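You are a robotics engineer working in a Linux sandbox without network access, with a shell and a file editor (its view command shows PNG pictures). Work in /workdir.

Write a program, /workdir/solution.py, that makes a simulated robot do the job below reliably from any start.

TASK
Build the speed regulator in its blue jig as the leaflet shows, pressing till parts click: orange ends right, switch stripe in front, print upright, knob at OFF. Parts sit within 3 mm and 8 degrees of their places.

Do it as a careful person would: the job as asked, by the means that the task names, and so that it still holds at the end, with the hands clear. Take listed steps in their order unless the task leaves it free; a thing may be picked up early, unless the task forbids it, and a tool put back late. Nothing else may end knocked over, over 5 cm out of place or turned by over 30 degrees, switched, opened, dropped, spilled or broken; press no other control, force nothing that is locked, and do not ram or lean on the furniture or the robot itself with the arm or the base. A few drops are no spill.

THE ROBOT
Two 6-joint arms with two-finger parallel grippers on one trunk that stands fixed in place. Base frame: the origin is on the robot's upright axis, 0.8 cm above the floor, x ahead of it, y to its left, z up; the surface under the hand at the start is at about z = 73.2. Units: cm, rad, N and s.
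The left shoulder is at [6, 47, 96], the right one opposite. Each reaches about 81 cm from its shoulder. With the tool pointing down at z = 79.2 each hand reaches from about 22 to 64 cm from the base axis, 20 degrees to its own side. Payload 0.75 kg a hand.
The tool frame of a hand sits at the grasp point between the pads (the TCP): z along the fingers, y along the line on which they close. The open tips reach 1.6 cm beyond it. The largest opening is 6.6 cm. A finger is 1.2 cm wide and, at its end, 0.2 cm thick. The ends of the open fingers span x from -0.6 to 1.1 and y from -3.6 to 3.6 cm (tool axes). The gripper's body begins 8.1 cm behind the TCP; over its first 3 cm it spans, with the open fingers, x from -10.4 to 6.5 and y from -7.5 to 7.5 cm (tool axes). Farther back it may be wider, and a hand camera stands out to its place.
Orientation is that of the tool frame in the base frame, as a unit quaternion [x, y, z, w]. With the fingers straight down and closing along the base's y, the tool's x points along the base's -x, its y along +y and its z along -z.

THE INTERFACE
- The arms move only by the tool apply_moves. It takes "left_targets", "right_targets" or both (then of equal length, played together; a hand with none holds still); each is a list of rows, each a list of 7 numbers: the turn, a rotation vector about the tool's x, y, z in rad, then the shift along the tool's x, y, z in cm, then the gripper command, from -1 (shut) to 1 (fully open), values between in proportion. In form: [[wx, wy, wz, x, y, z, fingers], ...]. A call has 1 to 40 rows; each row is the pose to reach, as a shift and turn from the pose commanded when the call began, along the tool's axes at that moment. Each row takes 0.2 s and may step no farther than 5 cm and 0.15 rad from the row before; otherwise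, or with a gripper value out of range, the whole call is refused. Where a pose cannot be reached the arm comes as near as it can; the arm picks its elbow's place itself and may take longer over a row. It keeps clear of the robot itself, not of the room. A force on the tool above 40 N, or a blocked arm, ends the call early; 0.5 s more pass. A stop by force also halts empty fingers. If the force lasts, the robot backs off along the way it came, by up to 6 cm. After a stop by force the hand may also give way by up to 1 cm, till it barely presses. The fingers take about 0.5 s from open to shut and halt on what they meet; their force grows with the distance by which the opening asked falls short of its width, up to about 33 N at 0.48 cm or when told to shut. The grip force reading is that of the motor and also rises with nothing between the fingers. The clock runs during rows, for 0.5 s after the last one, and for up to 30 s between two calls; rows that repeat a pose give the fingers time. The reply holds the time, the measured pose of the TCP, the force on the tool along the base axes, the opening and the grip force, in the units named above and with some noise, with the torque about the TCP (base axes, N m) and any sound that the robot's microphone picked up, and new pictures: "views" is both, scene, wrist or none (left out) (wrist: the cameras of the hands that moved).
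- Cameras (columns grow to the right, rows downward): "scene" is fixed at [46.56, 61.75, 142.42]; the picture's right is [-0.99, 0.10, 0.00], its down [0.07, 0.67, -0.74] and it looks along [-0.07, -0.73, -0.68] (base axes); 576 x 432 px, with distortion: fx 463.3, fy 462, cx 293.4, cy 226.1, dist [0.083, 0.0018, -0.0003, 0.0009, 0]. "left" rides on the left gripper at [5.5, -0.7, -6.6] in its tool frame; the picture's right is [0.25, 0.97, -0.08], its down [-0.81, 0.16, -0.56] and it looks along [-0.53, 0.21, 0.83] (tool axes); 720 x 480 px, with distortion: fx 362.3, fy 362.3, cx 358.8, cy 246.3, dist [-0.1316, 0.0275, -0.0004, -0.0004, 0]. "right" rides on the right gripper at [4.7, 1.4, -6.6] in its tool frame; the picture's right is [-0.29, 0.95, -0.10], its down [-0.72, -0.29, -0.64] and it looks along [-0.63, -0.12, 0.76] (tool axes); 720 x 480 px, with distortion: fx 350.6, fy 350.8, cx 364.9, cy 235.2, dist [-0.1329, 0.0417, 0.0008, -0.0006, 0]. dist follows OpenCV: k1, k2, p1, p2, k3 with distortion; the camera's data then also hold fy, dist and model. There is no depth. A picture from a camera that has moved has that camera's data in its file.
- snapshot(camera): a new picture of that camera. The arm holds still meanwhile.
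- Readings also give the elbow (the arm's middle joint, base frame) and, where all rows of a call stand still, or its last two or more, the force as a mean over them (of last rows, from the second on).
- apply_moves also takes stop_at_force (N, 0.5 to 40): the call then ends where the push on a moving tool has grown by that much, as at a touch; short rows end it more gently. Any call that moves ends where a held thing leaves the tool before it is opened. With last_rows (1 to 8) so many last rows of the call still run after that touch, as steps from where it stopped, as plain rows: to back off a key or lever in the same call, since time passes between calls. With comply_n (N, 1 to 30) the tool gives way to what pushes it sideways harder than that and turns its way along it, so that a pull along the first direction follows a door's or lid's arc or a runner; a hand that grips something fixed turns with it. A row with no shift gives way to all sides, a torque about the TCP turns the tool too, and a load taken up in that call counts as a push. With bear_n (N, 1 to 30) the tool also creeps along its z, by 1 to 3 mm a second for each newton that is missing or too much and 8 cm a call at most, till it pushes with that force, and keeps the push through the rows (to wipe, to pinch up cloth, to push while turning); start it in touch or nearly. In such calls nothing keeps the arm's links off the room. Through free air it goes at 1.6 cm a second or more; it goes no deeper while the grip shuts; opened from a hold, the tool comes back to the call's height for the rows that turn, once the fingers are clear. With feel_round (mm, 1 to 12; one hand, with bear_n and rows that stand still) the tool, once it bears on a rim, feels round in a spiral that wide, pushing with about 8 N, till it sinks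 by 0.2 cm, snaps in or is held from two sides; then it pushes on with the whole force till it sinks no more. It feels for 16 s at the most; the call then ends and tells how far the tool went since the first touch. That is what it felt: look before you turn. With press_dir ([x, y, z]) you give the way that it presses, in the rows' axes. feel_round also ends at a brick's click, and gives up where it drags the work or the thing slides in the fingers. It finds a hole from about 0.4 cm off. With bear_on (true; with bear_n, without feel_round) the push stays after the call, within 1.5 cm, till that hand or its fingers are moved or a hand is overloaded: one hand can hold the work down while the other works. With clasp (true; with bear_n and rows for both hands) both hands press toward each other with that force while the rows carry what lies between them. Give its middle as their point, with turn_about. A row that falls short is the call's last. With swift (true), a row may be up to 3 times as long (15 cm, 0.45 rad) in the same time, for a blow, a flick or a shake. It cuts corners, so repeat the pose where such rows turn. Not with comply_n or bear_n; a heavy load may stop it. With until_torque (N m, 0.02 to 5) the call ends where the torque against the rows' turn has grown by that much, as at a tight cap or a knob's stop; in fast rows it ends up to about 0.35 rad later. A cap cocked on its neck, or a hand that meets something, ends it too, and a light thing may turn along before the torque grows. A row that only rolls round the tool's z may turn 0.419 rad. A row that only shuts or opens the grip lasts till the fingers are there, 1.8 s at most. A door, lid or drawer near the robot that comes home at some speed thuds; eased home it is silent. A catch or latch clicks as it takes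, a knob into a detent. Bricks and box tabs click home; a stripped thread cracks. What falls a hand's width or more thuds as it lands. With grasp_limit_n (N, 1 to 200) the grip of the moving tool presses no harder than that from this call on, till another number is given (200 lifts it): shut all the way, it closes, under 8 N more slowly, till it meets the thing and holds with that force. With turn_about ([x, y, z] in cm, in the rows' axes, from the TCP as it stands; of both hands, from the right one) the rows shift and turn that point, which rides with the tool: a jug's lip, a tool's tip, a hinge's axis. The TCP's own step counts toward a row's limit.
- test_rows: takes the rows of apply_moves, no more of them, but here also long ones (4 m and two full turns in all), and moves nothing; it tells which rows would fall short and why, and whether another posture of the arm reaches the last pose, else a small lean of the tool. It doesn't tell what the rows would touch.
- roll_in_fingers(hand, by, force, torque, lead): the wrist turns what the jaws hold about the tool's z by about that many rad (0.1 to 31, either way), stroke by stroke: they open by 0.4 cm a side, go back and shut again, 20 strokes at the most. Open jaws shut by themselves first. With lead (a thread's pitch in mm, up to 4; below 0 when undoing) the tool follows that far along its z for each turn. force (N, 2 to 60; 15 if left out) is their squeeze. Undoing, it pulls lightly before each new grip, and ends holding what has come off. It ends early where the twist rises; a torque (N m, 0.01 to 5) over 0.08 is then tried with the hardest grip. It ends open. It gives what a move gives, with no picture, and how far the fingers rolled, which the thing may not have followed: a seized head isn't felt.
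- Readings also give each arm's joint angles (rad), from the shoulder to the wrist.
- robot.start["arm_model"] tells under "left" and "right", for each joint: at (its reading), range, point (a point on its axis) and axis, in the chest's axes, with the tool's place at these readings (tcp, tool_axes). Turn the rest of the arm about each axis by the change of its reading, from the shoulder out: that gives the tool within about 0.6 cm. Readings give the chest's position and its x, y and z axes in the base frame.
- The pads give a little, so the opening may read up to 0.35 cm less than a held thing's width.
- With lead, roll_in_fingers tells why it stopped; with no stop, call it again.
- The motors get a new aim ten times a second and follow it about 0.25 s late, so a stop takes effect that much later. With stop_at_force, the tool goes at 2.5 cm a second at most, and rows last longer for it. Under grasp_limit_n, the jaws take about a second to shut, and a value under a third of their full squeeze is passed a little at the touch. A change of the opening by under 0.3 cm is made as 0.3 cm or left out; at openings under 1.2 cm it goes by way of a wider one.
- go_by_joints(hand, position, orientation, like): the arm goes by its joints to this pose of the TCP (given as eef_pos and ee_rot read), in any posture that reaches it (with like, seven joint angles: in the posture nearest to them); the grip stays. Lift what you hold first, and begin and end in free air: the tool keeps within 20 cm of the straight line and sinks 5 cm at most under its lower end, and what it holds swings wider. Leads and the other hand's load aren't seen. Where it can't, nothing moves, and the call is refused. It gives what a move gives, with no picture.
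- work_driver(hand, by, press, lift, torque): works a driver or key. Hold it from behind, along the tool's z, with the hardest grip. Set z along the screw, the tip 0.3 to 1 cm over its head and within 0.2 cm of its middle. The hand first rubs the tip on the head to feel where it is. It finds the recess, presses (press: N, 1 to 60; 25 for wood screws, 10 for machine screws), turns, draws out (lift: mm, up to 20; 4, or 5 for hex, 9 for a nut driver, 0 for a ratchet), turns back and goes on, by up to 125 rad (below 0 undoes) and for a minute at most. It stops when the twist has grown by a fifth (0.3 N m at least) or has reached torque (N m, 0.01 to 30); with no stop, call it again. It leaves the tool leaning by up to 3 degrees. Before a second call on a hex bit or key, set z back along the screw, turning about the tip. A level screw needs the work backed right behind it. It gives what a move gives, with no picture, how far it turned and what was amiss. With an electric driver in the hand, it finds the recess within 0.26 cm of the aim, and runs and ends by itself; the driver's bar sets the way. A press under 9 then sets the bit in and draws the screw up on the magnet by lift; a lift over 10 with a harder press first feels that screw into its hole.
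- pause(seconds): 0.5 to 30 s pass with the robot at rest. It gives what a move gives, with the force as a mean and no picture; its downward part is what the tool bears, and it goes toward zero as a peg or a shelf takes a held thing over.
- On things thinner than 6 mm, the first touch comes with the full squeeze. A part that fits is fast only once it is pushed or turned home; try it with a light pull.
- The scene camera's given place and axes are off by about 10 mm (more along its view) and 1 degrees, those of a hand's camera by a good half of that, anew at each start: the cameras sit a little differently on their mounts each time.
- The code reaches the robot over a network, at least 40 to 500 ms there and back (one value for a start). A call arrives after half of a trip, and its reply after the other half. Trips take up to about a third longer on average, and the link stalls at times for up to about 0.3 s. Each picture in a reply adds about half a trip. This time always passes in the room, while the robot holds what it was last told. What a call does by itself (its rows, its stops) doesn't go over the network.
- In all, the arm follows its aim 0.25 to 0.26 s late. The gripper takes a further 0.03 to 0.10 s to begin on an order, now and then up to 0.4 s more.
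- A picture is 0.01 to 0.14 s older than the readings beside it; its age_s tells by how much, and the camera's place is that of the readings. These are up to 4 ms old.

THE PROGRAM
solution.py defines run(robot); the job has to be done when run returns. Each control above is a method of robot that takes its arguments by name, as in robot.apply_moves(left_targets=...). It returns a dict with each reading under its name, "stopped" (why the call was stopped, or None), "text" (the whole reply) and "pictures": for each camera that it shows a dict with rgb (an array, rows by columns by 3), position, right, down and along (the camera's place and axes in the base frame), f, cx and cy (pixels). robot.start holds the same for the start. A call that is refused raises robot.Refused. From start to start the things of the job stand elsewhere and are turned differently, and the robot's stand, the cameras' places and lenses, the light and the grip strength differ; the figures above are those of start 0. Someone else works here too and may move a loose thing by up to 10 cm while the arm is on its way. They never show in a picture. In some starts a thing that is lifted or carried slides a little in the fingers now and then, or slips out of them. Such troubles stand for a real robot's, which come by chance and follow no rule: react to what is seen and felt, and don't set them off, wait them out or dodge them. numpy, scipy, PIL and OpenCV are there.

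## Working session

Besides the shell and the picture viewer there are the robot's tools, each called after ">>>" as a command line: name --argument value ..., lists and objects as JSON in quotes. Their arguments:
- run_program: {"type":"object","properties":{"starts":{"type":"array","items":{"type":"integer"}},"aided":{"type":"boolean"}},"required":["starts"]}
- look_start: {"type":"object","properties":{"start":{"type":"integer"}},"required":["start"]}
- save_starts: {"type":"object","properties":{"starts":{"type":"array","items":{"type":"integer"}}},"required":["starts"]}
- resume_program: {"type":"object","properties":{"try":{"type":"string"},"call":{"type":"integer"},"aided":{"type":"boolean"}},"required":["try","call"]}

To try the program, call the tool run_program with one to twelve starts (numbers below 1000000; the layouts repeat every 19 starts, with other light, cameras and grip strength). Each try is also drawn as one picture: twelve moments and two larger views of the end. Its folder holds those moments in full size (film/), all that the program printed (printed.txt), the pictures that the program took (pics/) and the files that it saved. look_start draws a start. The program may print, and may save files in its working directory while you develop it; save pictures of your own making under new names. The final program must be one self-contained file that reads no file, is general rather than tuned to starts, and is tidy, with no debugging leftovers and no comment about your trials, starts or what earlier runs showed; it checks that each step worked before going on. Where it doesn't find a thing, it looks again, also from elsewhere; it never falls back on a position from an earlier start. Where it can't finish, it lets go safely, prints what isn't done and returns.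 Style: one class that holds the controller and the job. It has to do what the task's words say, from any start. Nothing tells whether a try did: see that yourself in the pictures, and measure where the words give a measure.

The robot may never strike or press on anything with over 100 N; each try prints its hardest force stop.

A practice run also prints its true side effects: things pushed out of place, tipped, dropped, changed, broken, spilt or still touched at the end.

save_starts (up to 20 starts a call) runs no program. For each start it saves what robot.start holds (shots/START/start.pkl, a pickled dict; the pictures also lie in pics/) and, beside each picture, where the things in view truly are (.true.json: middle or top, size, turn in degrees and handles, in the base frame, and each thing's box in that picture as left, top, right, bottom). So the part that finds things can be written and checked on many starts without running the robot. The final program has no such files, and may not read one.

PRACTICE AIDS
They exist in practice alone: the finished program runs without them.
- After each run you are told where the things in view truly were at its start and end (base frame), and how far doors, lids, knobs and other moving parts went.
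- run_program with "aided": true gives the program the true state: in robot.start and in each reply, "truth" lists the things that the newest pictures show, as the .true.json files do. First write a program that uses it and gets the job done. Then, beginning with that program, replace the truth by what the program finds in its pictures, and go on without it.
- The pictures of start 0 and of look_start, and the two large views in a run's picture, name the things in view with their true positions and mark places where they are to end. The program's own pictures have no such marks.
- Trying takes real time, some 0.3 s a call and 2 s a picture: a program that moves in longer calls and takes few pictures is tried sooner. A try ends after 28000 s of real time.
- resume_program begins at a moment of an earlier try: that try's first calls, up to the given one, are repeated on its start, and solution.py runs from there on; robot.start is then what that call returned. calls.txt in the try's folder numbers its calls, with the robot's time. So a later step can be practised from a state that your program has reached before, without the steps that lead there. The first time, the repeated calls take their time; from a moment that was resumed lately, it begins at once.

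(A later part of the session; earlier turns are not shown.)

>>> run_program --starts '[212,213,214,215,216,217,218,219,220,221,222,223]' --aided true

```text
start 212: the program ran to its end; ended at 767 s after 386 calls; force stops 0; side effects: none; picture: runs/025_start212/film.png
truly, at the start (base frame, cm): regulator backplate middle [33.9, 15.2, 74.8], turned -67.0 degrees; circuit board middle [58.1, 29.4, 75.9], turned -99.0 degrees; yellow capacitor middle [36.9, -9.1, 74.8], turned 116.0 degrees; red capacitor middle [42.6, -10.1, 74.9], turned 90.0 degrees; blue capacitor middle [43.5, 0.5, 75.0], turned -61.0 degrees; rotary switch middle [37.9, -13.9, 76.0], turned -57.0 degrees; regulator cover middle [57.5, -10.5, 75.2], turned -87.0 degrees; regulator knob middle [67.9, -18.8, 74.9], turned -72.0 degrees
truly, at the end (base frame, cm): regulator backplate middle [52.0, 10.5, 75.8], turned -85.0 degrees; regulator cover middle [52.0, 10.5, 77.3], turned -85.0 degrees; regulator knob middle [52.1, 10.5, 79.6], turned -83.0 degrees
real 774 cpu 95 clicks 6

start 213: the program crashed; ended at 3851 s after 1792 calls; force stops 0; side effects: none; picture: runs/025_start213/film.png
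truly, at the start (base frame, cm): regulator backplate middle [39.7, 19.0, 74.0], turned -60.0 degrees; circuit board middle [60.2, 22.8, 75.3], turned -91.0 degrees; yellow capacitor middle [48.3, -8.5, 73.9], turned -125.0 degrees; red capacitor middle [65.8, -16.6, 74.0], turned 84.0 degrees; blue capacitor middle [32.6, -11.8, 74.1], turned -120.0 degrees; rotary switch middle [51.6, -26.7, 75.2], turned -100.0 degrees; regulator cover middle [55.4, -12.5, 74.4], turned -96.0 degrees; regulator knob middle [40.6, -11.4, 74.0], turned -65.0 degrees
truly, at the end (base frame, cm): regulator backplate middle [52.8, 2.9, 75.0], turned -91.0 degrees; regulator cover middle [52.8, 2.9, 76.5], turned -91.0 degrees; regulator knob middle [43.1, 2.7, 74.0], turned 92.0 degrees; regulator leaflet middle [84.1, 13.5, 86.4], turned -109.0 degrees
real 4028 cpu 891 clicks 5
Traceback (most recent call last):
  File "solution.py", line 1941, in run
    try: b.build()
         ~~~~~~~^^
  File "solution.py", line 1824, in build
    self.assemble(part)
    ~~~~~~~~~~~~~^^^^^^
  File "solution.py", line 1817, in assemble
    raise RuntimeError(f"the {part.name} does not go into its place")
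RuntimeError: the knob does not go into its place

start 214: the program crashed; ended at 822 s after 366 calls; force stops 0; side effects: none; picture: runs/025_start214/film.png
truly, at the start (base frame, cm): regulator backplate middle [53.5, 35.2, 75.5], turned 108.0 degrees; circuit board middle [44.8, 37.7, 74.4], turned 102.0 degrees; yellow capacitor middle [37.7, 7.0, 74.3], turned -100.0 degrees; red capacitor middle [57.3, -12.2, 74.4], turned 102.0 degrees; blue capacitor middle [35.1, -4.4, 74.5], turned -83.0 degrees; rotary switch middle [47.8, -18.0, 75.5], turned -70.0 degrees; regulator cover middle [53.5, -2.4, 74.7], turned -76.0 degrees; regulator knob middle [43.7, 6.2, 74.4], turned -87.0 degrees; regulator leaflet middle [74.8, 20.8, 86.8], turned -92.0 degrees
truly, at the end (base frame, cm): regulator backplate middle [49.4, 13.5, 75.3], turned -79.0 degrees; circuit board middle [49.4, 13.5, 76.1], turned -80.0 degrees; yellow capacitor middle [48.7, 17.2, 76.2], turned -80.0 degrees; red capacitor middle [49.0, 15.8, 76.3], turned -79.0 degrees; rotary switch middle [37.4, 9.2, 74.5], turned 39.0 degrees; regulator cover middle [53.5, -2.4, 74.7], turned -76.0 degrees; regulator knob middle [43.7, 6.2, 74.4], turned -87.0 degrees; regulator leaflet middle [74.8, 20.8, 86.8], turned -92.0 degrees
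real 831 cpu 138 clicks 3
Traceback (most recent call last):
  File "solution.py", line 1941, in run
    try: b.build()
         ~~~~~~~^^
  File "solution.py", line 1824, in build
    self.assemble(part)
    ~~~~~~~~~~~~~^^^^^^
  File "solution.py", line 1817, in assemble
    raise RuntimeError(f"the {part.name} does not go into its place")
RuntimeError: the switch does not go into its place

start 215: the program ran to its end; ended at 851 s after 405 calls; force stops 2, the hardest at 40 N; side effects: none; picture: runs/025_start215/film.png
truly, at the start (base frame, cm): regulator backplate middle [41.3, 25.7, 75.2], turned -63.0 degrees; circuit board middle [60.6, 21.1, 76.5], turned -100.0 degrees; yellow capacitor middle [40.0, -10.9, 75.1], turned 58.0 degrees; red capacitor middle [43.1, -15.9, 75.2], turned 122.0 degrees; blue capacitor middle [35.9, -9.5, 75.3], turned -119.0 degrees; rotary switch middle [43.2, -28.0, 76.4], turned -69.0 degrees; regulator cover middle [54.0, -15.3, 75.6], turned -74.0 degrees; regulator knob middle [66.8, -30.7, 75.2], turned -97.0 degrees
truly, at the end (base frame, cm): regulator backplate middle [52.4, 2.6, 76.2], turned -93.0 degrees; circuit board middle [52.4, 2.6, 77.0], turned -93.0 degrees; yellow capacitor middle [52.6, 6.3, 77.0], turned -93.0 degrees; red capacitor middle [52.5, 4.9, 77.1], turned -92.0 degrees; blue capacitor middle [52.3, 0.4, 77.2], turned -93.0 degrees; regulator cover middle [52.4, 2.6, 77.7], turned -93.0 degrees; regulator knob middle [52.4, 2.6, 79.9], turned -95.0 degrees
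real 773 cpu 69 clicks 5

start 216: the program ran to its end; ended at 1018 s after 486 calls; force stops 0; side effects: none; picture: runs/025_start216/film.png
truly, at the start (base frame, cm): regulator backplate middle [64.0, 11.6, 76.8], turned -90.0 degrees; circuit board middle [47.9, 10.5, 75.8], turned -74.0 degrees; yellow capacitor middle [37.9, -22.9, 75.7], turned 60.0 degrees; red capacitor middle [48.8, -36.6, 75.8], turned -136.0 degrees; blue capacitor middle [51.9, -18.0, 75.9], turned -68.0 degrees; rotary switch middle [34.8, -34.9, 76.9], turned -83.0 degrees; regulator cover middle [62.4, -25.5, 76.1], turned -113.0 degrees; regulator knob middle [42.9, -22.4, 75.8], turned -111.0 degrees
truly, at the end (base frame, cm): regulator backplate middle [51.7, -8.6, 76.7], turned -104.0 degrees; circuit board middle [51.7, -8.5, 77.5], turned -104.0 degrees; yellow capacitor middle [52.6, -4.9, 77.6], turned -104.0 degrees; blue capacitor middle [51.2, -10.7, 77.8], turned 77.0 degrees; rotary switch middle [51.7, -8.5, 78.9], turned -104.0 degrees; regulator cover middle [51.7, -8.6, 78.3], turned -104.0 degrees; regulator knob middle [51.7, -8.5, 80.5], turned -102.0 degrees
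real 953 cpu 101 clicks 6

start 217: the program ran to its end; ended at 721 s after 326 calls; force stops 0; side effects: none; picture: runs/025_start217/film.png
truly, at the start (base frame, cm): regulator backplate middle [65.4, 14.5, 76.6], turned -105.0 degrees; circuit board middle [47.7, 19.3, 75.4], turned -121.0 degrees; yellow capacitor middle [37.4, -3.9, 75.3], turned -141.0 degrees; red capacitor middle [52.9, -31.2, 75.4], turned -96.0 degrees; blue capacitor middle [51.2, -38.1, 75.5], turned 96.0 degrees; rotary switch middle [38.1, -21.7, 76.5], turned -86.0 degrees; regulator cover middle [54.7, -23.6, 75.7], turned -105.0 degrees; regulator knob middle [41.9, -12.5, 75.4], turned -92.0 degrees
truly, at the end (base frame, cm): regulator backplate middle [54.4, -4.9, 76.3], turned -99.0 degrees; circuit board middle [54.4, -4.8, 77.1], turned -99.0 degrees; yellow capacitor middle [55.0, -1.2, 77.2], turned -99.0 degrees; red capacitor middle [54.7, -2.6, 77.3], turned -99.0 degrees; blue capacitor middle [54.0, -7.0, 77.4], turned 80.0 degrees; rotary switch middle [54.4, -4.8, 78.5], turned -99.0 degrees; regulator cover middle [54.4, -4.9, 77.9], turned -99.0 degrees; regulator knob middle [54.4, -4.8, 80.1], turned -99.0 degrees
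real 716 cpu 73 clicks 6

start 218: the program ran to its end; ended at 981 s after 516 calls; force stops 1, the hardest at 43 N; side effects: none; picture: runs/025_start218/film.png
truly, at the start (base frame, cm): regulator backplate middle [36.7, 12.0, 74.6], turned -83.0 degrees; circuit board middle [53.3, 25.4, 75.9], turned -82.0 degrees; yellow capacitor middle [39.2, 4.7, 74.5], turned -80.0 degrees; red capacitor middle [34.7, -12.6, 74.6], turned -65.0 degrees; blue capacitor middle [36.2, -16.9, 74.7], turned -102.0 degrees; rotary switch middle [41.2, -16.4, 75.8], turned -96.0 degrees; regulator cover middle [60.7, -12.2, 75.0], turned -78.0 degrees; regulator knob middle [50.1, -19.7, 74.6], turned -74.0 degrees
truly, at the end (base frame, cm): regulator backplate middle [48.9, 4.6, 75.6], turned -82.0 degrees; rotary switch middle [48.9, 4.7, 77.7], turned -82.0 degrees; regulator cover middle [48.9, 4.6, 77.1], turned -82.0 degrees; regulator knob middle [48.9, 4.7, 79.4], turned -83.0 degrees
real 959 cpu 110 clicks 5

start 219: the program ran to its end; ended at 889 s after 421 calls; force stops 0; side effects: none; picture: runs/025_start219/film.png
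truly, at the start (base frame, cm): regulator backplate middle [40.5, 19.0, 74.7], turned -53.0 degrees; circuit board middle [57.2, 27.5, 76.0], turned -87.0 degrees; yellow capacitor middle [46.6, -4.5, 74.7], turned -60.0 degrees; red capacitor middle [46.6, -18.9, 74.8], turned 89.0 degrees; blue capacitor middle [45.8, -12.9, 74.9], turned 116.0 degrees; rotary switch middle [43.9, -28.0, 75.9], turned -73.0 degrees; regulator cover middle [57.3, -13.5, 75.1], turned -67.0 degrees; regulator knob middle [69.1, -17.6, 74.8], turned -57.0 degrees
truly, at the end (base frame, cm): regulator backplate middle [51.4, 7.1, 75.7], turned -87.0 degrees; regulator cover middle [51.4, 7.1, 77.2], turned -87.0 degrees; regulator knob middle [51.5, 7.1, 79.5], turned -87.0 degrees
real 840 cpu 100 clicks 6

start 220: the program ran to its end; ended at 784 s after 391 calls; force stops 0; side effects: none; picture: runs/025_start220/film.png
truly, at the start (base frame, cm): regulator backplate middle [43.3, 11.3, 75.7], turned -69.0 degrees; circuit board middle [60.2, 22.9, 77.0], turned -91.0 degrees; yellow capacitor middle [35.3, 1.3, 75.6], turned -67.0 degrees; red capacitor middle [57.6, -30.0, 75.7], turned 59.0 degrees; blue capacitor middle [48.0, -21.2, 75.8], turned -75.0 degrees; rotary switch middle [42.7, -23.2, 76.9], turned -58.0 degrees; regulator cover middle [61.2, -13.6, 76.1], turned -105.0 degrees; regulator knob middle [51.9, -19.1, 75.7], turned -145.0 degrees
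truly, at the end (base frame, cm): regulator backplate middle [53.0, 3.0, 76.7], turned -91.0 degrees; rotary switch middle [53.1, 2.9, 78.8], turned -90.0 degrees; regulator cover middle [53.0, 3.0, 78.2], turned -91.0 degrees; regulator knob middle [53.1, 2.9, 80.5], turned -91.0 degrees
real 748 cpu 76 clicks 6

start 221: the program ran to its end; ended at 1111 s after 500 calls; force stops 0; side effects: none; picture: runs/025_start221/film.png
truly, at the start (base frame, cm): regulator backplate middle [62.0, 15.5, 75.5], turned -116.0 degrees; circuit board middle [64.6, -18.9, 74.4], turned -108.0 degrees; yellow capacitor middle [45.2, -23.1, 74.2], turned -107.0 degrees; red capacitor middle [38.9, -17.6, 74.3], turned 111.0 degrees; blue capacitor middle [52.1, -18.0, 74.4], turned 115.0 degrees; rotary switch middle [46.2, -31.5, 75.5], turned -105.0 degrees; regulator cover middle [49.2, 16.7, 74.7], turned -107.0 degrees; regulator knob middle [57.6, -37.5, 74.3], turned -99.0 degrees
truly, at the end (base frame, cm): regulator backplate middle [52.6, -5.0, 75.3], turned -100.0 degrees; circuit board middle [52.6, -5.0, 76.1], turned -100.0 degrees; yellow capacitor middle [53.2, -1.4, 76.1], turned -100.0 degrees; red capacitor middle [53.0, -2.8, 76.2], turned -100.0 degrees; regulator cover middle [52.6, -5.0, 76.8], turned -100.0 degrees; regulator knob middle [52.6, -5.0, 79.0], turned -104.0 degrees
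real 1005 cpu 107 clicks 6

start 222: the program ran to its end; ended at 565 s after 294 calls; force stops 0; side effects: none; picture: runs/025_start222/film.png
truly, at the start (base frame, cm): regulator backplate middle [59.7, 22.8, 76.4], turned -85.0 degrees; circuit board middle [54.8, -21.4, 75.4], turned 101.0 degrees; yellow capacitor middle [35.8, -0.1, 75.3], turned -80.0 degrees; red capacitor middle [37.2, -24.2, 75.4], turned -124.0 degrees; blue capacitor middle [38.9, -6.9, 75.5], turned -130.0 degrees; rotary switch middle [47.6, -25.7, 76.5], turned -108.0 degrees; regulator cover middle [44.2, 22.4, 75.7], turned 82.0 degrees; regulator knob middle [42.3, -30.4, 75.4], turned -115.0 degrees
truly, at the end (base frame, cm): rotary switch middle [51.6, 1.4, 78.4], turned -97.0 degrees; regulator cover middle [51.6, 1.4, 77.8], turned -96.0 degrees
real 610 cpu 65 clicks 6

start 223: the program crashed; ended at 1063 s after 468 calls; force stops 1, the hardest at 43 N; side effects: none; picture: runs/025_start223/film.png
truly, at the start (base frame, cm): regulator backplate middle [66.0, 11.3, 76.9], turned 61.0 degrees; circuit board middle [55.8, 17.8, 75.8], turned 123.0 degrees; yellow capacitor middle [37.7, -10.6, 75.7], turned -65.0 degrees; red capacitor middle [58.6, -35.1, 75.8], turned -66.0 degrees; blue capacitor middle [44.9, -12.8, 75.9], turned -77.0 degrees; rotary switch middle [51.4, -22.3, 76.9], turned -57.0 degrees; regulator cover middle [59.5, -24.4, 76.1], turned -102.0 degrees; regulator knob middle [34.8, -21.9, 75.8], turned -58.0 degrees
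truly, at the end (base frame, cm): regulator backplate middle [55.0, -4.7, 76.7], turned -101.0 degrees; circuit board middle [55.0, -4.7, 77.5], turned -102.0 degrees; yellow capacitor middle [55.8, -1.1, 77.6], turned 78.0 degrees; red capacitor middle [55.5, -2.4, 77.7], turned -103.0 degrees; blue capacitor middle [72.9, -3.0, 75.5], turned 14.0 degrees; rotary switch middle [51.4, -22.3, 76.9], turned -57.0 degrees; regulator cover middle [59.5, -24.4, 76.1], turned -102.0 degrees; regulator knob middle [34.8, -21.9, 75.8], turned -58.0 degrees
real 964 cpu 106 clicks 1
Traceback (most recent call last):
  File "solution.py", line 1941, in run
    try: b.build()
         ~~~~~~~^^
  File "solution.py", line 1824, in build
    self.assemble(part)
    ~~~~~~~~~~~~~^^^^^^
  File "solution.py", line 1801, in assemble
    plan = self.plan(part)
  File "solution.py", line 1920, in plan
    s.keep(); s.cur=part; p=super().plan(part,*a); W=s.where(part); a=p.hold.T
                            ~~~~~~~~~~~~^^^^^^^^^
  File "solution.py", line 1618, in plan
    raise RuntimeError(f"no hand can get at the {part.name}")
RuntimeError: no hand can get at the blue capacitor
```

```bash
cd /workdir; for d in runs/025_*; do echo "== $(basename $d)"; awk '/PLAN/{p=$3; if(w){print "     ",$1,"PLAN",substr($0,index($0,"yaw"),90); if($0~/seat/)w=0}} /TESTDROP|stopped|pop/{print p": "substr($0,1,100); w=1} /EXAMINED|PUSH/{print "     "substr($0,1,150)}' $d/trace.txt | head -22; done
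```

```text
== 025_start212
backplate: 37    !! TESTDROP row 3 [-.2 .0 .1][-.04 -.04 1.38] w 0.0
     44  EXAMINED at[51.34 10.48 1.81] up[-.00 -.00 1.00] z[.00 -.00] yaw -85 TRUE[52.0 10.5 1.8] yaw -85.0 tilt 0
      44 PLAN yaw -99 left cost 2.1 w 2.2 lean 16 seat
blue: 173    !! TESTDROP row 10 [.8 -.6 -.1][.33 .26 1.22] w 0.0
     178  EXAMINED at[41.89 -5.56 .55] up[-1.00 .00 -.00] z[-.98 .21] yaw 168 TRUE[42.4 -5.5 .7] yaw 172.0 tilt 90
      178 PLAN yaw 168 left cost 9.3 w 2.0 lean -40 stop [33 30] up[-.17 -.00 .99]
     200  EXAMINED at[33.37 29.95 .96] up[-.00 -.00 1.00] z[-.00 .00] yaw 149 TRUE[33.9 30.0 1.1] yaw 150.0 tilt 0
      200 PLAN yaw 149 left cost 1.7 w 2.0 lean 4 seat
cover: 283    !! TESTDROP row 11 [-.5 .0 2.7][1.01 -2.16 5.97] w 0.0
     288  EXAMINED at[42.28 5.11 1.20] up[-.00 .00 1.00] z[-.00 -.00] yaw -73 TRUE[42.8 5.1 1.3] yaw -73.0 tilt 0
      288 PLAN yaw -73 left cost 1.5 w 5.6 lean 0 seat
knob: 328    !! TESTDROP row 18 z 3.62 w 0.0
     333  EXAMINED at[43.96 -10.43 .86] up[-.00 .00 1.00] z[-.00 -.00] yaw -137 TRUE[44.4 -10.5 1.1] yaw -137.0 tilt 0
      333 PLAN yaw -137 left cost 3.5 w 2.8 lean 28 seat
== 025_start213
backplate: 67    !! TESTDROP row 4 [.5 -.2 .1][.16 .52 1.24] w 0.0
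     75  EXAMINED at[53.30 2.62 1.80] up[.00 .00 1.00] z[.00 .00] yaw -92 TRUE[52.7 3.0 1.7] yaw -91.0 tilt 0
      75 PLAN yaw -92 left cost 7.8 w 1.0 lean 8 stop [32 2] up[-.00 -.00 1.00]
     79  EXAMINED at[60.67 22.52 2.25] up[-.00 -.00 1.00] z[.00 -.00] yaw -91 TRUE[60.2 22.8 2.0] yaw -91.0 tilt 0
      79 PLAN yaw -91 left cost 7.7 w 2.2 lean 16 stop [39 10] up[.00 -.00 1.00]
      99 PLAN yaw -150 right cost 4.7 w 2.2 lean 32 seat
     107  EXAMINED at[39.75 10.01 .95] up[.00 -.00 1.00] z[.00 .00] yaw -150 TRUE[39.2 10.1 .7] yaw -150.0 tilt 0
     113  EXAMINED at[39.73 10.02 .95] up[.00 -.00 1.00] z[.00 .00] yaw -150 TRUE[39.2 10.1 .7] yaw -150.0 tilt 0
     119  EXAMINED at[39.73 10.02 .95] up[.00 -.00 1.00] z[.00 .00] yaw -150 TRUE[39.2 10.1 .7] yaw -150.0 tilt 0
yellow: 217    !! TESTDROP row 4 z 3.54 w 0.0
     224  EXAMINED at[29.47 1.02 .34] up[-1.00 .00 -.00] z[.13 -.99] yaw -82 TRUE[28.9 1.2 .2] yaw -80.0 tilt 90
      224 PLAN yaw -82 right cost 10.5 w 2.0 lean -40 stop [28 2] up[-.17 -.00 .99]
     246  EXAMINED at[28.51 2.40 .76] up[-.00 .00 1.00] z[-.00 .00] yaw 150 TRUE[27.9 2.5 .6] yaw 150.0 tilt 0
      246 PLAN yaw 150 left cost 2.7 w 2.0 lean 16 seat
red: 311    !! TESTDROP row 6 [-.3 .1 .1][-.13 -.19 .47] w 1.89
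      329 PLAN yaw 150 left cost 3.6 w 2.0 lean 24 seat
knob: 556    !! TESTDROP row 27 z 5.64 w 0.0
     561  EXAMINED at[37.11 -6.45 1.40] up[-1.00 .00 .00] z[-.41 .91] yaw 115 TRUE[36.7 -6.5 1.2] yaw -156.0 tilt 89
      561 PLAN yaw 115 right cost 11.1 w 2.8 lean 36 stop [38 15] up[-.17 -.00 .99]
     592  EXAMINED at[38.65 14.99 .87] up[-.00 -.00 1.00] z[-.00 .00] yaw 62 TRUE[38.1 15.1 .7] yaw -176.0 tilt 180
      592 PLAN yaw 62 left cost 2.2 w 2.8 lean 16 seat
     1339  EXAMINED at[43.51 2.59 .87] up[.00 -.00 1.00] z[-.00 .00] yaw -17 TRUE[43.0 2.8 1.2] yaw 87.0 tilt 179
== 025_start214
red: 124    !! TESTDROP row 20 z 4.81 w 0.0
     129  EXAMINED at[40.02 .02 .86] up[.00 -.00 1.00] z[-.00 .00] yaw 17 TRUE[39.9 -.1 .9] yaw 18.0 tilt 0
      129 PLAN yaw 17 left cost 1.7 w 2.0 lean -0 seat
blue: 172    !! TESTDROP row 6 [-.2 .1 .1][-.14 -.16 .76] w 1.86
      180 PLAN yaw 120 left cost 1.6 w 2.0 lean 0 seat
     184  EXAMINED at[39.78 13.71 .55] up[-1.00 -.00 -.00] z[-.59 .81] yaw 126 TRUE[39.7 13.5 .6] yaw -54.0 tilt 90
     207  EXAMINED at[40.81 27.52 .55] up[-1.00 -.00 -.00] z[1.00 -.01] yaw -0 TRUE[40.7 27.4 .6] yaw -180.0 tilt 90
     228  EXAMINED at[30.87 29.52 .96] up[-.00 -.00 1.00] z[-.00 .00] yaw 151 TRUE[30.8 29.4 1.0] yaw -29.0 tilt 0
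     268  EXAMINED at[47.96 -17.83 2.00] up[.00 -.00 1.00] z[.00 .00] yaw -69 TRUE[47.8 -18.0 2.0] yaw -70.0 tilt 0
switch: 299    !! TESTDROP row 9 z 6.79 w 0.0
     306  EXAMINED lost TRUE[37.4 9.2 1.0] yaw 39.0 tilt 90
     310  EXAMINED lost TRUE[37.4 9.2 1.0] yaw 39.0 tilt 90
     316  EXAMINED lost TRUE[37.4 9.2 1.0] yaw 39.0 tilt 90
     320  EXAMINED lost TRUE[37.4 9.2 1.0] yaw 39.0 tilt 90
     326  EXAMINED lost TRUE[37.4 9.2 1.0] yaw 39.0 tilt 90
     330  EXAMINED lost TRUE[37.4 9.2 1.0] yaw 39.0 tilt 90
     336  EXAMINED lost TRUE[37.4 9.2 1.0] yaw 39.0 tilt 90
     342  EXAMINED lost TRUE[37.4 9.2 1.0] yaw 39.0 tilt 90
     346  EXAMINED lost TRUE[37.4 9.2 1.0] yaw 39.0 tilt 90
     352  EXAMINED lost TRUE[37.4 9.2 1.0] yaw 39.0 tilt 90
     356  EXAMINED lost TRUE[37.4 9.2 1.0] yaw 39.0 tilt 90
     362  EXAMINED lost TRUE[37.4 9.2 1.0] yaw 39.0 tilt 90
== 025_start215
board: 63    !! TESTDROP row 3 z 1.19 w 0.0
     68  EXAMINED at[32.37 2.67 .95] up[-.00 -.00 1.00] z[.00 .00] yaw -25 TRUE[32.1 2.8 .9] yaw -25.0 tilt 0
      68 PLAN yaw -25 right cost 3.3 w 2.2 lean 24 seat
     184 PUSH yellow capacitor left lean 15
yellow: 201    !! stopped in row 3 (left hand): the force on the tool passed its limit at 40 N (the readings
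     205 PUSH yellow capacitor left lean 15
yellow: 220    !! stopped in row 3 (left hand): the force on the tool passed its limit at 40 N (the readings
      224 PLAN yaw 121 right cost 5.6 w 0.9 lean 4 stop [28 2] up[-.00 .00 1.00]
red: 238    !! TESTDROP row 5 z 0.83 w 0.0
     243  EXAMINED at[28.62 3.85 .86] up[.00 .00 1.00] z[.00 .00] yaw 148 TRUE[28.4 3.9 .8] yaw 148.0 tilt 0
      243 PLAN yaw 148 left cost 3.1 w 2.0 lean 20 seat
blue: 284    !! TESTDROP row 6 z 3.39 w 0.0
     289  EXAMINED at[32.46 -5.64 .96] up[-.00 .00 1.00] z[.00 -.00] yaw 47 TRUE[32.2 -5.5 .9] yaw -132.0 tilt 0
      289 PLAN yaw 47 left cost 5.6 w 2.0 lean 36 seat
== 025_start216
backplate: 34    !! TESTDROP row 17 z 4.88 w 0.0
     39  EXAMINED at[41.93 3.98 .78] up[-.00 -.00 1.00] z[.00 .00] yaw -19 TRUE[42.2 4.0 .9] yaw -19.0 tilt 0
      39 PLAN yaw -19 left cost 4.3 w 5.6 lean 0 stop [33 0] up[-.00 .00 1.00]
      57 PLAN yaw -120 right cost 2.0 w 5.6 lean -4 seat
     92  EXAMINED at[54.08 14.07 .95] up[-.00 -.00 1.00] z[.00 .00] yaw -68 TRUE[54.3 14.1 .8] yaw -67.0 tilt 0
yellow: 154    !! TESTDROP row 30 [.1 -.4 .3][.18 .08 1.85] w 0.0
     163  EXAMINED at[54.26 -4.48 2.86] up[-.90 .20 .38] z[-.57 .73] yaw 141 TRUE[54.5 -4.5 2.8] yaw -22.0 tilt 67
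      163 PLAN yaw 141 left cost 6.7 w 2.0 lean 35 stop [33 -5] up[-.17 -.00 .99]
     185  EXAMINED at[32.89 -5.13 .76] up[-.00 .00 1.00] z[-.00 -.00] yaw -61 TRUE[33.1 -5.2 .7] yaw 119.0 tilt 0
      185 PLAN yaw -61 right cost 2.2 w 2.0 lean 12 seat
blue: 310    !! TESTDROP row 7 z 6.64 w 0.0
     315  EXAMINED at[29.96 -7.99 .96] up[-.00 -.00 1.00] z[.00 .00] yaw -23 TRUE[30.2 -8.1 .9] yaw -22.0 tilt 0
      315 PLAN yaw -23 right cost 1.5 w 2.0 lean 0 seat
switch: 351    !! TESTDROP row 1 z 6.50 w 0.0
     356  EXAMINED at[33.62 -34.80 2.00] up[-.00 -.00 1.00] z[.00 -.00] yaw -80 TRUE[34.0 -34.9 2.0] yaw -79.0 tilt 0
      356 PLAN yaw -80 right cost 1.8 w 2.0 lean -4 seat
== 025_start217
board: 83    !! TESTDROP row 2 z 1.45 w 0.0
     88  EXAMINED at[32.32 4.65 .95] up[.00 -.00 1.00] z[.00 -.00] yaw -119 TRUE[32.3 4.3 .7] yaw -120.0 tilt 0
      88 PLAN yaw -119 right cost 2.2 w 2.2 lean -12 seat
blue: 175    !! TESTDROP row 14 [-.1 .7 1.4][-2.39 -.18 4.48] w 0.0
     185  EXAMINED at[45.60 -15.83 .55] up[-1.00 .00 .00] z[-.29 -.96] yaw -107 TRUE[45.3 -16.4 .5] yaw 70.0 tilt 90
      185 PLAN yaw -107 right cost 9.6 w 2.0 lean -40 stop [28 -17] up[-.17 -.00 .99]
     206  EXAMINED at[27.98 -17.26 .96] up[.00 -.00 1.00] z[.00 .00] yaw -121 TRUE[27.7 -17.6 .9] yaw 59.0 tilt 0
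      206 PLAN yaw -121 right cost 2.8 w 2.0 lean -16 seat
switch: 240    !! TESTDROP row 8 z 6.59 w 0.0
     245  EXAMINED at[41.61 -17.73 2.00] up[-.00 -.00 1.00] z[.00 -.00] yaw -81 TRUE[41.3 -18.2 2.0] yaw -82.0 tilt 0
      245 PLAN yaw -81 right cost 3.2 w 2.0 lean 20 seat
== 025_start218
     27  EXAMINED at[33.04 16.81 .77] up[-.00 -.00 1.00] z[.00 -.00] yaw -83 TRUE[32.9 16.9 .7] yaw -83.0 tilt 0
backplate: 40    !! TESTDROP row 5 [.0 -.4 -.1][.06 .01 .97] w 5.5
      49 PLAN yaw -60 left cost 2.2 w 5.6 lean -8 seat
yellow: 122    !! TESTDROP row 4 [.0 -.1 .2][-.55 2.50 3.03] w 0.0
     127  EXAMINED at[39.22 4.68 .76] up[-.00 -.00 1.00] z[-.00 .00] yaw 99 TRUE[39.2 4.6 .6] yaw -80.0 tilt 0
      127 PLAN yaw 99 left cost 1.7 w 2.0 lean -0 seat
blue: 219    !! TESTDROP row 12 z 6.42 w 0.0
     231  EXAMINED at[42.09 -2.17 .55] up[-1.00 .00 .00] z[-.99 -.12] yaw -173 TRUE[42.1 -2.2 .4] yaw -173.0 tilt 90
      231 PLAN yaw -173 left cost 9.1 w 2.0 lean -40 stop [31 30] up[-.17 -.00 .99]
     253  EXAMINED at[30.78 29.85 .96] up[-.00 -.00 1.00] z[-.00 -.00] yaw 151 TRUE[30.6 29.8 .8] yaw 150.0 tilt 0
      253 PLAN yaw 151 left cost 2.0 w 2.0 lean 12 seat
     311 PUSH blue capacitor left lean 10
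blue: 324    !! stopped in row 3 (left hand): the force on the tool passed its limit at 43 N (the readings
     328 PUSH blue capacitor left lean 10
      346 PLAN yaw -96 right cost 4.4 w 2.0 lean 4 stop [28 -2] up[.00 -.00 1.00]
      366 PLAN yaw -120 left cost 2.0 w 2.0 lean 8 seat
switch: 379    !! TESTDROP row 2 [.1 .1 -.0][.03 .07 1.38] w 0.85
      397 PLAN yaw 120 left cost 1.9 w 2.0 lean 8 seat
== 025_start219
backplate: 35    !! TESTDROP row 7 [-.3 .4 -.1][-.38 -.09 .72] w 0.0
     42  EXAMINED at[51.08 7.09 1.82] up[.00 -.00 1.00] z[.00 .00] yaw -87 TRUE[51.3 7.1 1.8] yaw -87.0 tilt 0
      42 PLAN yaw -87 left cost 2.5 w 2.2 lean 16 seat
knob: 315    !! TESTDROP row 18 z 7.24 w 0.0
     327  EXAMINED at[45.18 -.98 1.39] up[-1.00 -.00 .00] z[1.00 .07] yaw 4 TRUE[45.4 -1.1 1.6] yaw -88.0 tilt 87
      327 PLAN yaw 4 left cost 49.1 w 2.8 lean 12 stop [41 13] up[-1.00 .00 -.00]
     349  EXAMINED at[40.88 12.53 1.40] up[-1.00 .00 .00] z[-.51 -.86] yaw -121 TRUE[41.2 12.6 1.5] yaw 149.0 tilt 89
      349 PLAN yaw -121 right cost 8.8 w 2.8 lean -40 stop [29 -0] up[-.17 .00 .99]
     372  EXAMINED at[28.58 .13 .86] up[-.00 -.00 1.00] z[.00 .00] yaw 28 TRUE[28.8 .1 1.0] yaw 27.0 tilt 0
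      372 PLAN yaw 28 left cost 1.6 w 2.8 lean 4 seat
== 025_start220
blue: 184    !! TESTDROP row 6 z 3.69 w 0.0
     189  EXAMINED at[43.96 -15.76 .96] up[-.00 .00 1.00] z[-.00 .00] yaw 114 TRUE[44.3 -16.2 1.0] yaw -65.0 tilt 0
      189 PLAN yaw 114 right cost 6.2 w 1.1 lean 0 stop [28 5] up[.00 .00 1.00]
      209 PLAN yaw 150 left cost 3.9 w 2.0 lean 28 seat
switch: 273    !! TESTDROP row 5 [-.2 -.1 -.1][.10 -.12 .74] w 1.89
      284 PLAN yaw 30 left cost 2.9 w 2.0 lean 20 seat
== 025_start221
     40  EXAMINED at[62.55 15.78 1.89] up[-.12 -.03 .99] z[-.02 -.12] yaw -114 TRUE[62.3 16.1 2.0] yaw -114.0 tilt 7
yellow: 131    !! TESTDROP row 2 z 1.33 w 0.0
     136  EXAMINED at[45.05 -23.48 .76] up[-.00 -.00 1.00] z[-.00 .00] yaw 73 TRUE[44.9 -23.2 .8] yaw -107.0 tilt 0
      136 PLAN yaw 73 right cost 3.5 w 2.0 lean 24 seat
blue: 261    !! TESTDROP row 11 z 4.20 w 0.0
     275  EXAMINED at[45.88 -2.37 .96] up[-.00 .00 -1.00] z[.00 -.00] yaw 79 TRUE[51.9 -7.2 5.1] yaw 80.0 tilt 0
      275 PLAN yaw 79 left cost 52.9 w 2.0 lean -40 stop [35 10] up[.99 .00 -.17]
     297  EXAMINED at[35.61 10.05 .55] up[1.00 .00 -.00] z[.86 .52] yaw -149 TRUE[35.4 10.3 .6] yaw -149.0 tilt 90
      297 PLAN yaw -149 left cost 9.1 w 2.0 lean -40 stop [31 7] up[.17 .00 .99]
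     319  EXAMINED at[30.47 7.34 .96] up[-.00 .00 1.00] z[-.00 .00] yaw -120 TRUE[30.2 7.6 1.0] yaw -119.0 tilt 0
      319 PLAN yaw -120 right cost 2.0 w 2.0 lean -8 seat
switch: 362    !! TESTDROP row 3 [.1 -.0 .2][.15 .13 1.30] w 0.83
      385 PLAN yaw 61 right cost 2.3 w 2.0 lean 16 seat
== 025_start222
red: 114    !! TESTDROP row 3 z 1.42 w 0.0
     119  EXAMINED at[36.80 -25.17 .45] up[-1.00 -.00 .00] z[-.59 -.81] yaw -126 TRUE[36.6 -25.1 .6] yaw -126.0 tilt 90
      119 PLAN yaw -126 right cost 15.6 w 2.0 lean 28 stop [28 12] up[-.17 .00 .99]
     143  EXAMINED at[28.29 12.65 .86] up[-.00 -.00 1.00] z[-.00 .00] yaw 119 TRUE[28.1 12.8 1.0] yaw 119.0 tilt 0
      143 PLAN yaw 119 left cost 3.1 w 2.0 lean 20 seat
cover: 226    !! TESTDROP row 3 z 1.56 w 5.47
      264 PLAN yaw -114 right cost 3.1 w 2.8 lean 24 seat
== 025_start223
yellow: 131    !! TESTDROP row 7 [-.5 .2 -.4][.05 .05 .40] w 1.88
      154 PLAN yaw 150 right cost 8.4 w 2.0 lean -12 stop [31 -30] up[-.17 .00 .99]
     160  EXAMINED lost TRUE[38.1 -7.0 1.1] yaw -31.0 tilt 0
     164  EXAMINED at[38.50 -7.09 .76] up[-.00 .00 1.00] z[-.00 .00] yaw 149 TRUE[38.1 -7.0 1.1] yaw -31.0 tilt 0
      164 PLAN yaw 149 right cost 5.1 w 2.0 lean 36 seat
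yellow: 174    !! stopped in row 5 (right hand): the held thing left the tool; the commanded pose is now the
     179  EXAMINED at[39.55 -7.53 .76] up[-.00 .00 1.00] z[-.00 .00] yaw 148 TRUE[39.1 -7.4 1.1] yaw -31.0 tilt 0
      179 PLAN yaw 148 right cost 5.1 w 2.0 lean 36 seat
     185  EXAMINED at[39.39 -7.48 .77] up[.00 -.00 1.00] z[.00 -.00] yaw 149 TRUE[39.1 -7.4 1.1] yaw -31.0 tilt 0
     199  EXAMINED at[39.53 -7.49 .76] up[-.00 -.00 1.00] z[-.00 -.00] yaw 148 TRUE[39.1 -7.4 1.1] yaw -31.0 tilt 0
     297 PUSH yellow capacitor right lean 30
     319 PUSH yellow capacitor right lean 30
yellow: 332    !! stopped in row 3 (right hand): the force on the tool passed its limit at 43 N (the reading
      336 PLAN yaw 116 right cost 3.9 w 2.0 lean 28 seat
red: 369    !! TESTDROP row 7 [-.6 .8 6.1][.07 1.14 3.40] w 0.0
     374  EXAMINED at[49.69 -2.43 .86] up[-.00 .00 1.00] z[.00 .00] yaw 100 TRUE[49.4 -2.3 1.1] yaw -80.0 tilt 0
      374 PLAN yaw 100 right cost 6.6 w 0.9 lean 12 stop [28 -25] up[.00 .00 1.00]
      393 PLAN yaw -90 right cost 3.8 w 2.0 lean 28 seat
blue: 455    !! TESTDROP row 11 [-.1 .2 .1][.06 .26 1.75] w 0.0
     468  EXAMINED at[73.20 -3.17 .55] up[-1.00 -.00 -.00] z[.94 .33] yaw 19 TRUE[72.9 -3.0 .8] yaw 14.0 tilt 90
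```

```bash
cd /workdir && cat build.sh && wc -l src/*.py && cat src/l_consts.py src/m_class.py src/r_job.py src/z_run.py
```

```text
#!/bin/bash
# build.sh [dev-file ...]: concatenates src and the given dev pieces into solution.py
cd /workdir; cat src/*.py > solution.py
for f in "$@"; do cat dev/$f.py >> solution.py; done
python3 -m py_compile solution.py && wc -l solution.py; rm -rf __pycache__
   76 src/a_geom.py
   59 src/b_solid.py
  147 src/c_parts.py
  266 src/d_vision.py
   99 src/e_arm.py
  227 src/f_find.py
   78 src/g_plan.py
   17 src/l_consts.py
   26 src/m_class.py
   78 src/n_map.py
  167 src/o_move.py
  262 src/p_see.py
  117 src/q_plan.py
  209 src/r_job.py
    2 src/z_run.py
 1830 total
# ---------------------------------------------------------------- the controller and the job

OPEN = 6.6
TAKING_GAP, LEAVING_GAP = 1.4, 0.9      # how much wider than a part the fingers open on the table and at a seat
SUNK = 0.29                             # a part higher than this above its seat stands on a rim
RIGHTING = 1.4                          # the hand can turn a part by this much from table to table
TABLE_HEIGHT = 73.8                     # a first guess; the cameras measure it
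PAD = slide(*TIP) @ slide(z=-0.4)       # where the fingers bear on a part, in the tool frame
PRESS_REACH = np.array([0, 0.06, 0, 0, 0, 0])       # how far a full press aims beyond the joints' angles
RUN_UP = np.array([4, 4, 9, 5, 5, 4]) / 1000        # the least turn that takes up a joint's slack
FEELING = [(0, 0)] * 3 + [(0, 0.12), (0, -0.12), (0.12, 0), (-0.12, 0)]      # where a part is offered to its seat
# Things in the order in which they are looked for, with the least merit of a find.
LEAST_MERIT = {"jig": 0.3, "cover": 0.38, "backplate": 0.33, "board": 0.18, "red capacitor": 0.42,
               "yellow capacitor": 0.42, "blue capacitor": 0.42, "knob": 0.3, "switch": 0.18}
FIELD = np.array(list(itertools.product(np.arange(27, 73, 2), np.arange(-48, 49, 2), [1.0])))


class RegulatorBuilder:
    """Keeps a map of the bench and of the arms' errors, moves the arms and builds the regulator."""

    def __init__(self, robot):
        self.robot = robot
        self.x, self.sigma, self.covariance = np.zeros(0), np.zeros(0), np.zeros((0, 0))
        self.sightings = []
        self.table = self.frame(None, slide(z=TABLE_HEIGHT), (0, 0, 0, 0, 0, 1.5))
        self.arms = [self.new_arm(hand) for hand in ("left", "right")]
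        self.things = {k.name: Record(**vars(k), frame=None, state="lost", clicked=False, sure=False, prints=[],
                                      last_seen=(45, 0)) for k in (JIG, *PARTS)}
        self.jig = self.things["jig"]
        self.leaflet, self.racks, self.clicked = None, [], False

    def new_arm(self, hand):
        start = self.robot.start
        geo = arm_geometry(start, hand)
        q = read_joints(geo, start, hand)
        mount = inv(forward(geo, q)[0]) @ as_view(start["pictures"][hand]).given
        return Record(name=hand, geo=geo, q=q, aim=q.copy(), way=np.zeros(6), opening=OPEN,
                      width=start[hand + "_grip_width"], told_mount=mount, mount=mount, held=None, parked=False,
                      force=np.zeros(3), setbacks=[],
                      base=self.frame(None, slide(*geo.shoulder), (0.004,) * 3 + (0.2,) * 3),
                      offsets=self.unknowns([0.04] * 6), sag=self.unknowns([0, 0.001, 0.002, 0.01, 0.01, 0.01]),
                      flange=self.unknowns([0.008] * 3 + [0.1] * 3))


    # ------------------------------------------------------------ the job

    def inspect(self, arm, part):
        """Measures a loose part from above it; True if it lies as the map had it."""
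        before = self.where(part)
        view, found = self.look(arm, part)
        if not found:
            self.lose(part)
            self.find(part, [view])
            return False
        self.read_markings(view, part, part.fit.T)
        self.ground(part)
        change = to_six(inv(before) @ self.where(part))
        part.sure = norm(change[:2]) < 0.15
        return norm(change[:3]) < 0.15 and norm(change[3:]) < 1

    def take(self, part, plan):
        """Picks a part up; False if it is not where it was or does not come along."""
        arm, hold = plan.arm, plan.hold

        def above(rise):
            return slide(z=rise) @ levelled(self.where(part)) @ hold.before

        back = slide(*5 * unit(arm.mount[:3, 3] - TIP))
        if not (self.travel(arm, above(3) @ back, OPEN) and self.inspect(arm, part)):
            return False
        self.follow(arm, self.line(arm, arm.q, above(2.3), 1.0), hold.width + TAKING_GAP + 1)
        if not self.inspect(arm, part):
            return False
        if not self.descend(arm, above(0.4), TIP, 0.13, hold.width + TAKING_GAP):
            self.rise(arm, 3)
            return False
        self.nudge(arm, (0, 0, carry(above(0), TIP)[2] - carry(self.tool(arm), TIP)[2]))
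        miss = to_six(inv(above(0) @ PAD) @ self.tool(arm) @ PAD) * (0, 1, 0, 1, 0, 1)
        self.grip(arm, 0)
        if not -0.4 < arm.width - hold.width < 0.2:
            self.grip(arm, hold.width + TAKING_GAP)
            self.rise(arm, 3)
            return False
        part.in_hand, part.width, part.gripped = PAD @ inv(hold.T @ PAD @ to_pose(miss)), hold.width, None
        part.sure, part.prints = tilt_of(self.where(part)) < 0.3, []
        part.frame, part.state, part.holder, arm.held = None, "held", arm, part
        view = self.picture(arm)
        self.track_load(view)
        part.gripped = Record(view=view, in_hand=part.in_hand)
        self.rise(arm, 1.5)
        return self.holding(arm)

    def holding(self, arm):
        """Whether a part is still between the fingers; if it has slipped out, it counts as lost."""
        if arm.held and arm.width < 0.08:
            self.lose(arm.held)
            arm.held = None
            self.rise(arm, 3)
        return bool(arm.held)

    def bring(self, arm, seat):
        """Brings the held part to just above where it meets the guides of a seat on its base.

        False if it slides or slips on the way, or if something is in the way."""
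        part = arm.held

        def target():
            return self.where(self.things[part.base]) @ seat

        def above(rise):
            return slide(z=part.entry + rise) @ target() @ inv(part.in_hand)

        if norm(self.off_seat(part)[3:]) > 3 and not self.travel(arm, above(1.8)):
            return False
        tolerance = 0.055 if part.small else 0.07
        for attempt in range(6):
            if not (self.holding(arm) and self.look(arm, part)[1]):
                return False
            miss = to_six(inv(target()) @ self.where(part))
            if attempt and norm(miss[3:5]) < tolerance * (1.2 + attempt / 3) and norm(miss[:3]) < 0.04:
                return True
            if not self.descend(arm, above(0.35), part.in_hand[:3, 3], tolerance):
                break
        return False

    def let_go(self, arm, gap, W):
        """Opens the fingers and draws them up off the part, which is then taken to lie at W."""
        part = arm.held
        self.relax(arm)
        self.grip(arm, part.width + gap)
        arm.held = None
        part.frame, part.state = self.frame(None, W, (0.04,) * 3 + (0.12,) * 3), "loose"
        self.rise(arm, part.height + 0.5)

    def put_down(self, arm, stop):
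        """Sets the held part on the table, at stop if that works, else at another free place."""
        part = arm.held

        def above(rise):
            return slide(z=rise) @ stop @ inv(part.in_hand)

        def height():
            return lowest(part, self.where(part)) - self.level()

        for attempt in range(3):
            arrived = self.travel(arm, above(2))
            for _ in range(4):
                if not self.holding(arm):
                    return
                self.look(arm, part)
                if not arrived or (height() < 1.3 and norm(to_six(inv(stop) @ self.where(part))[:3]) < 0.1):
                    break
                arrived = self.descend(arm, above(0.8), TIP, 0.4)
            if arrived:
                self.lower(arm, height() + 0.3)
                if height() < 0.9:
                    break
            stop = self.spare_place(arm, stop)
        if self.holding(arm):
            W = levelled(self.where(part), 0.4)
            self.let_go(arm, TAKING_GAP, slide(z=self.level() - lowest(part, W)) @ W)

    def fit(self, arm, seat):
        """Lowers the held part into its seat, feeling about if it stands on a rim, and presses it home."""
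        part, self.clicked = arm.held, False
        for attempt, (x, y) in enumerate(FEELING):
            if not self.bring(arm, slide(x, y) @ seat):
                break
            self.lower(arm, self.off_seat(part)[5] + 0.2)
            if not self.holding(arm):
                return
            if part.name != "knob" or self.track_load(self.picture(arm)):
                if norm(self.off_seat(part)[3:5]) < 0.2 and (attempt or not part.small):
                    self.press(arm, PAD[:3, 3], 15)
                if part.clicks and self.off_seat(part)[5] < SUNK:
                    self.press(arm, PAD[:3, 3], 31)
            part.clicked = self.clicked
            if part.clicked or self.in_place(part):
                self.let_go(arm, LEAVING_GAP, self.where(part))
                return self.check(arm, part)
            self.relax(arm)
            arm.setbacks.append(self.tool(arm))
            self.rise(arm, 1.5)
        if self.holding(arm):
            self.put_down(arm, self.spare_place(arm, levelled(self.where(part), 1)))

    def check(self, arm, part):
        """Looks where a part is that the fingers have just left."""
        self.follow(arm, self.line(arm, arm.q, self.tool(arm) @ slide(z=-3)), OPEN)
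        if self.look(arm, part)[1] is False and not part.clicked:
            self.lose(part)

    def press_home(self, part):
        """Presses a part that sits in its place with the fingertips till it clicks."""
        push = self.pushes(part)[0]
        arm, base = push.arm, self.things[part.base]

        def above(rise):
            return slide(z=rise) @ self.where(base) @ part.seat @ push.hold.T

        self.travel(arm, above(part.height - part.push + 2), OPEN)
        self.look(arm, part)
        self.grip(arm, part.straddle)
        self.clicked = False
        if self.descend(arm, above(0.7), push.hold.point, 0.08):
            self.lower(arm, 0.8)
            self.press(arm, push.hold.point, 38)
            self.relax(arm)
        part.clicked = self.clicked
        self.rise(arm, part.height - part.push + 1)
        self.check(arm, part)

    def in_place(self, part):
        off = self.off_seat(part)
        return norm(off[:2]) < 0.12 and abs(off[2]) < 0.08 and norm(off[3:5]) < 0.25 and off[5] < SUNK

    def assemble(self, part):
        presses = 0
        for _ in range(30):
            if part.state == "lost":
                self.hunt(part)
            elif not part.sure:
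                self.examine(part)
            elif not self.in_place(part):
                plan = self.plan(part)
                T = self.where(part) @ plan.hold.before
                if not self.take(part, plan):
                    plan.arm.setbacks.append(T)
                elif plan.stop is None:
                    self.fit(plan.arm, plan.seat)
                else:
                    self.put_down(plan.arm, plan.stop)
            elif part.clicks and not part.clicked and presses < 2:
                presses += 1
                self.press_home(part)
            else:
                part.state = "fitted"
                for arm in self.arms:
                    arm.setbacks = []
                return self.settle()
        raise RuntimeError(f"the {part.name} does not go into its place")

    def build(self):
        if self.jig.state == "lost":
            self.survey()
        for part in self.things.values():
            if part.state != "fitted":
                self.assemble(part)
        for arm in self.arms:
            self.park(arm)


def run(robot):
    RegulatorBuilder(robot).build()
```

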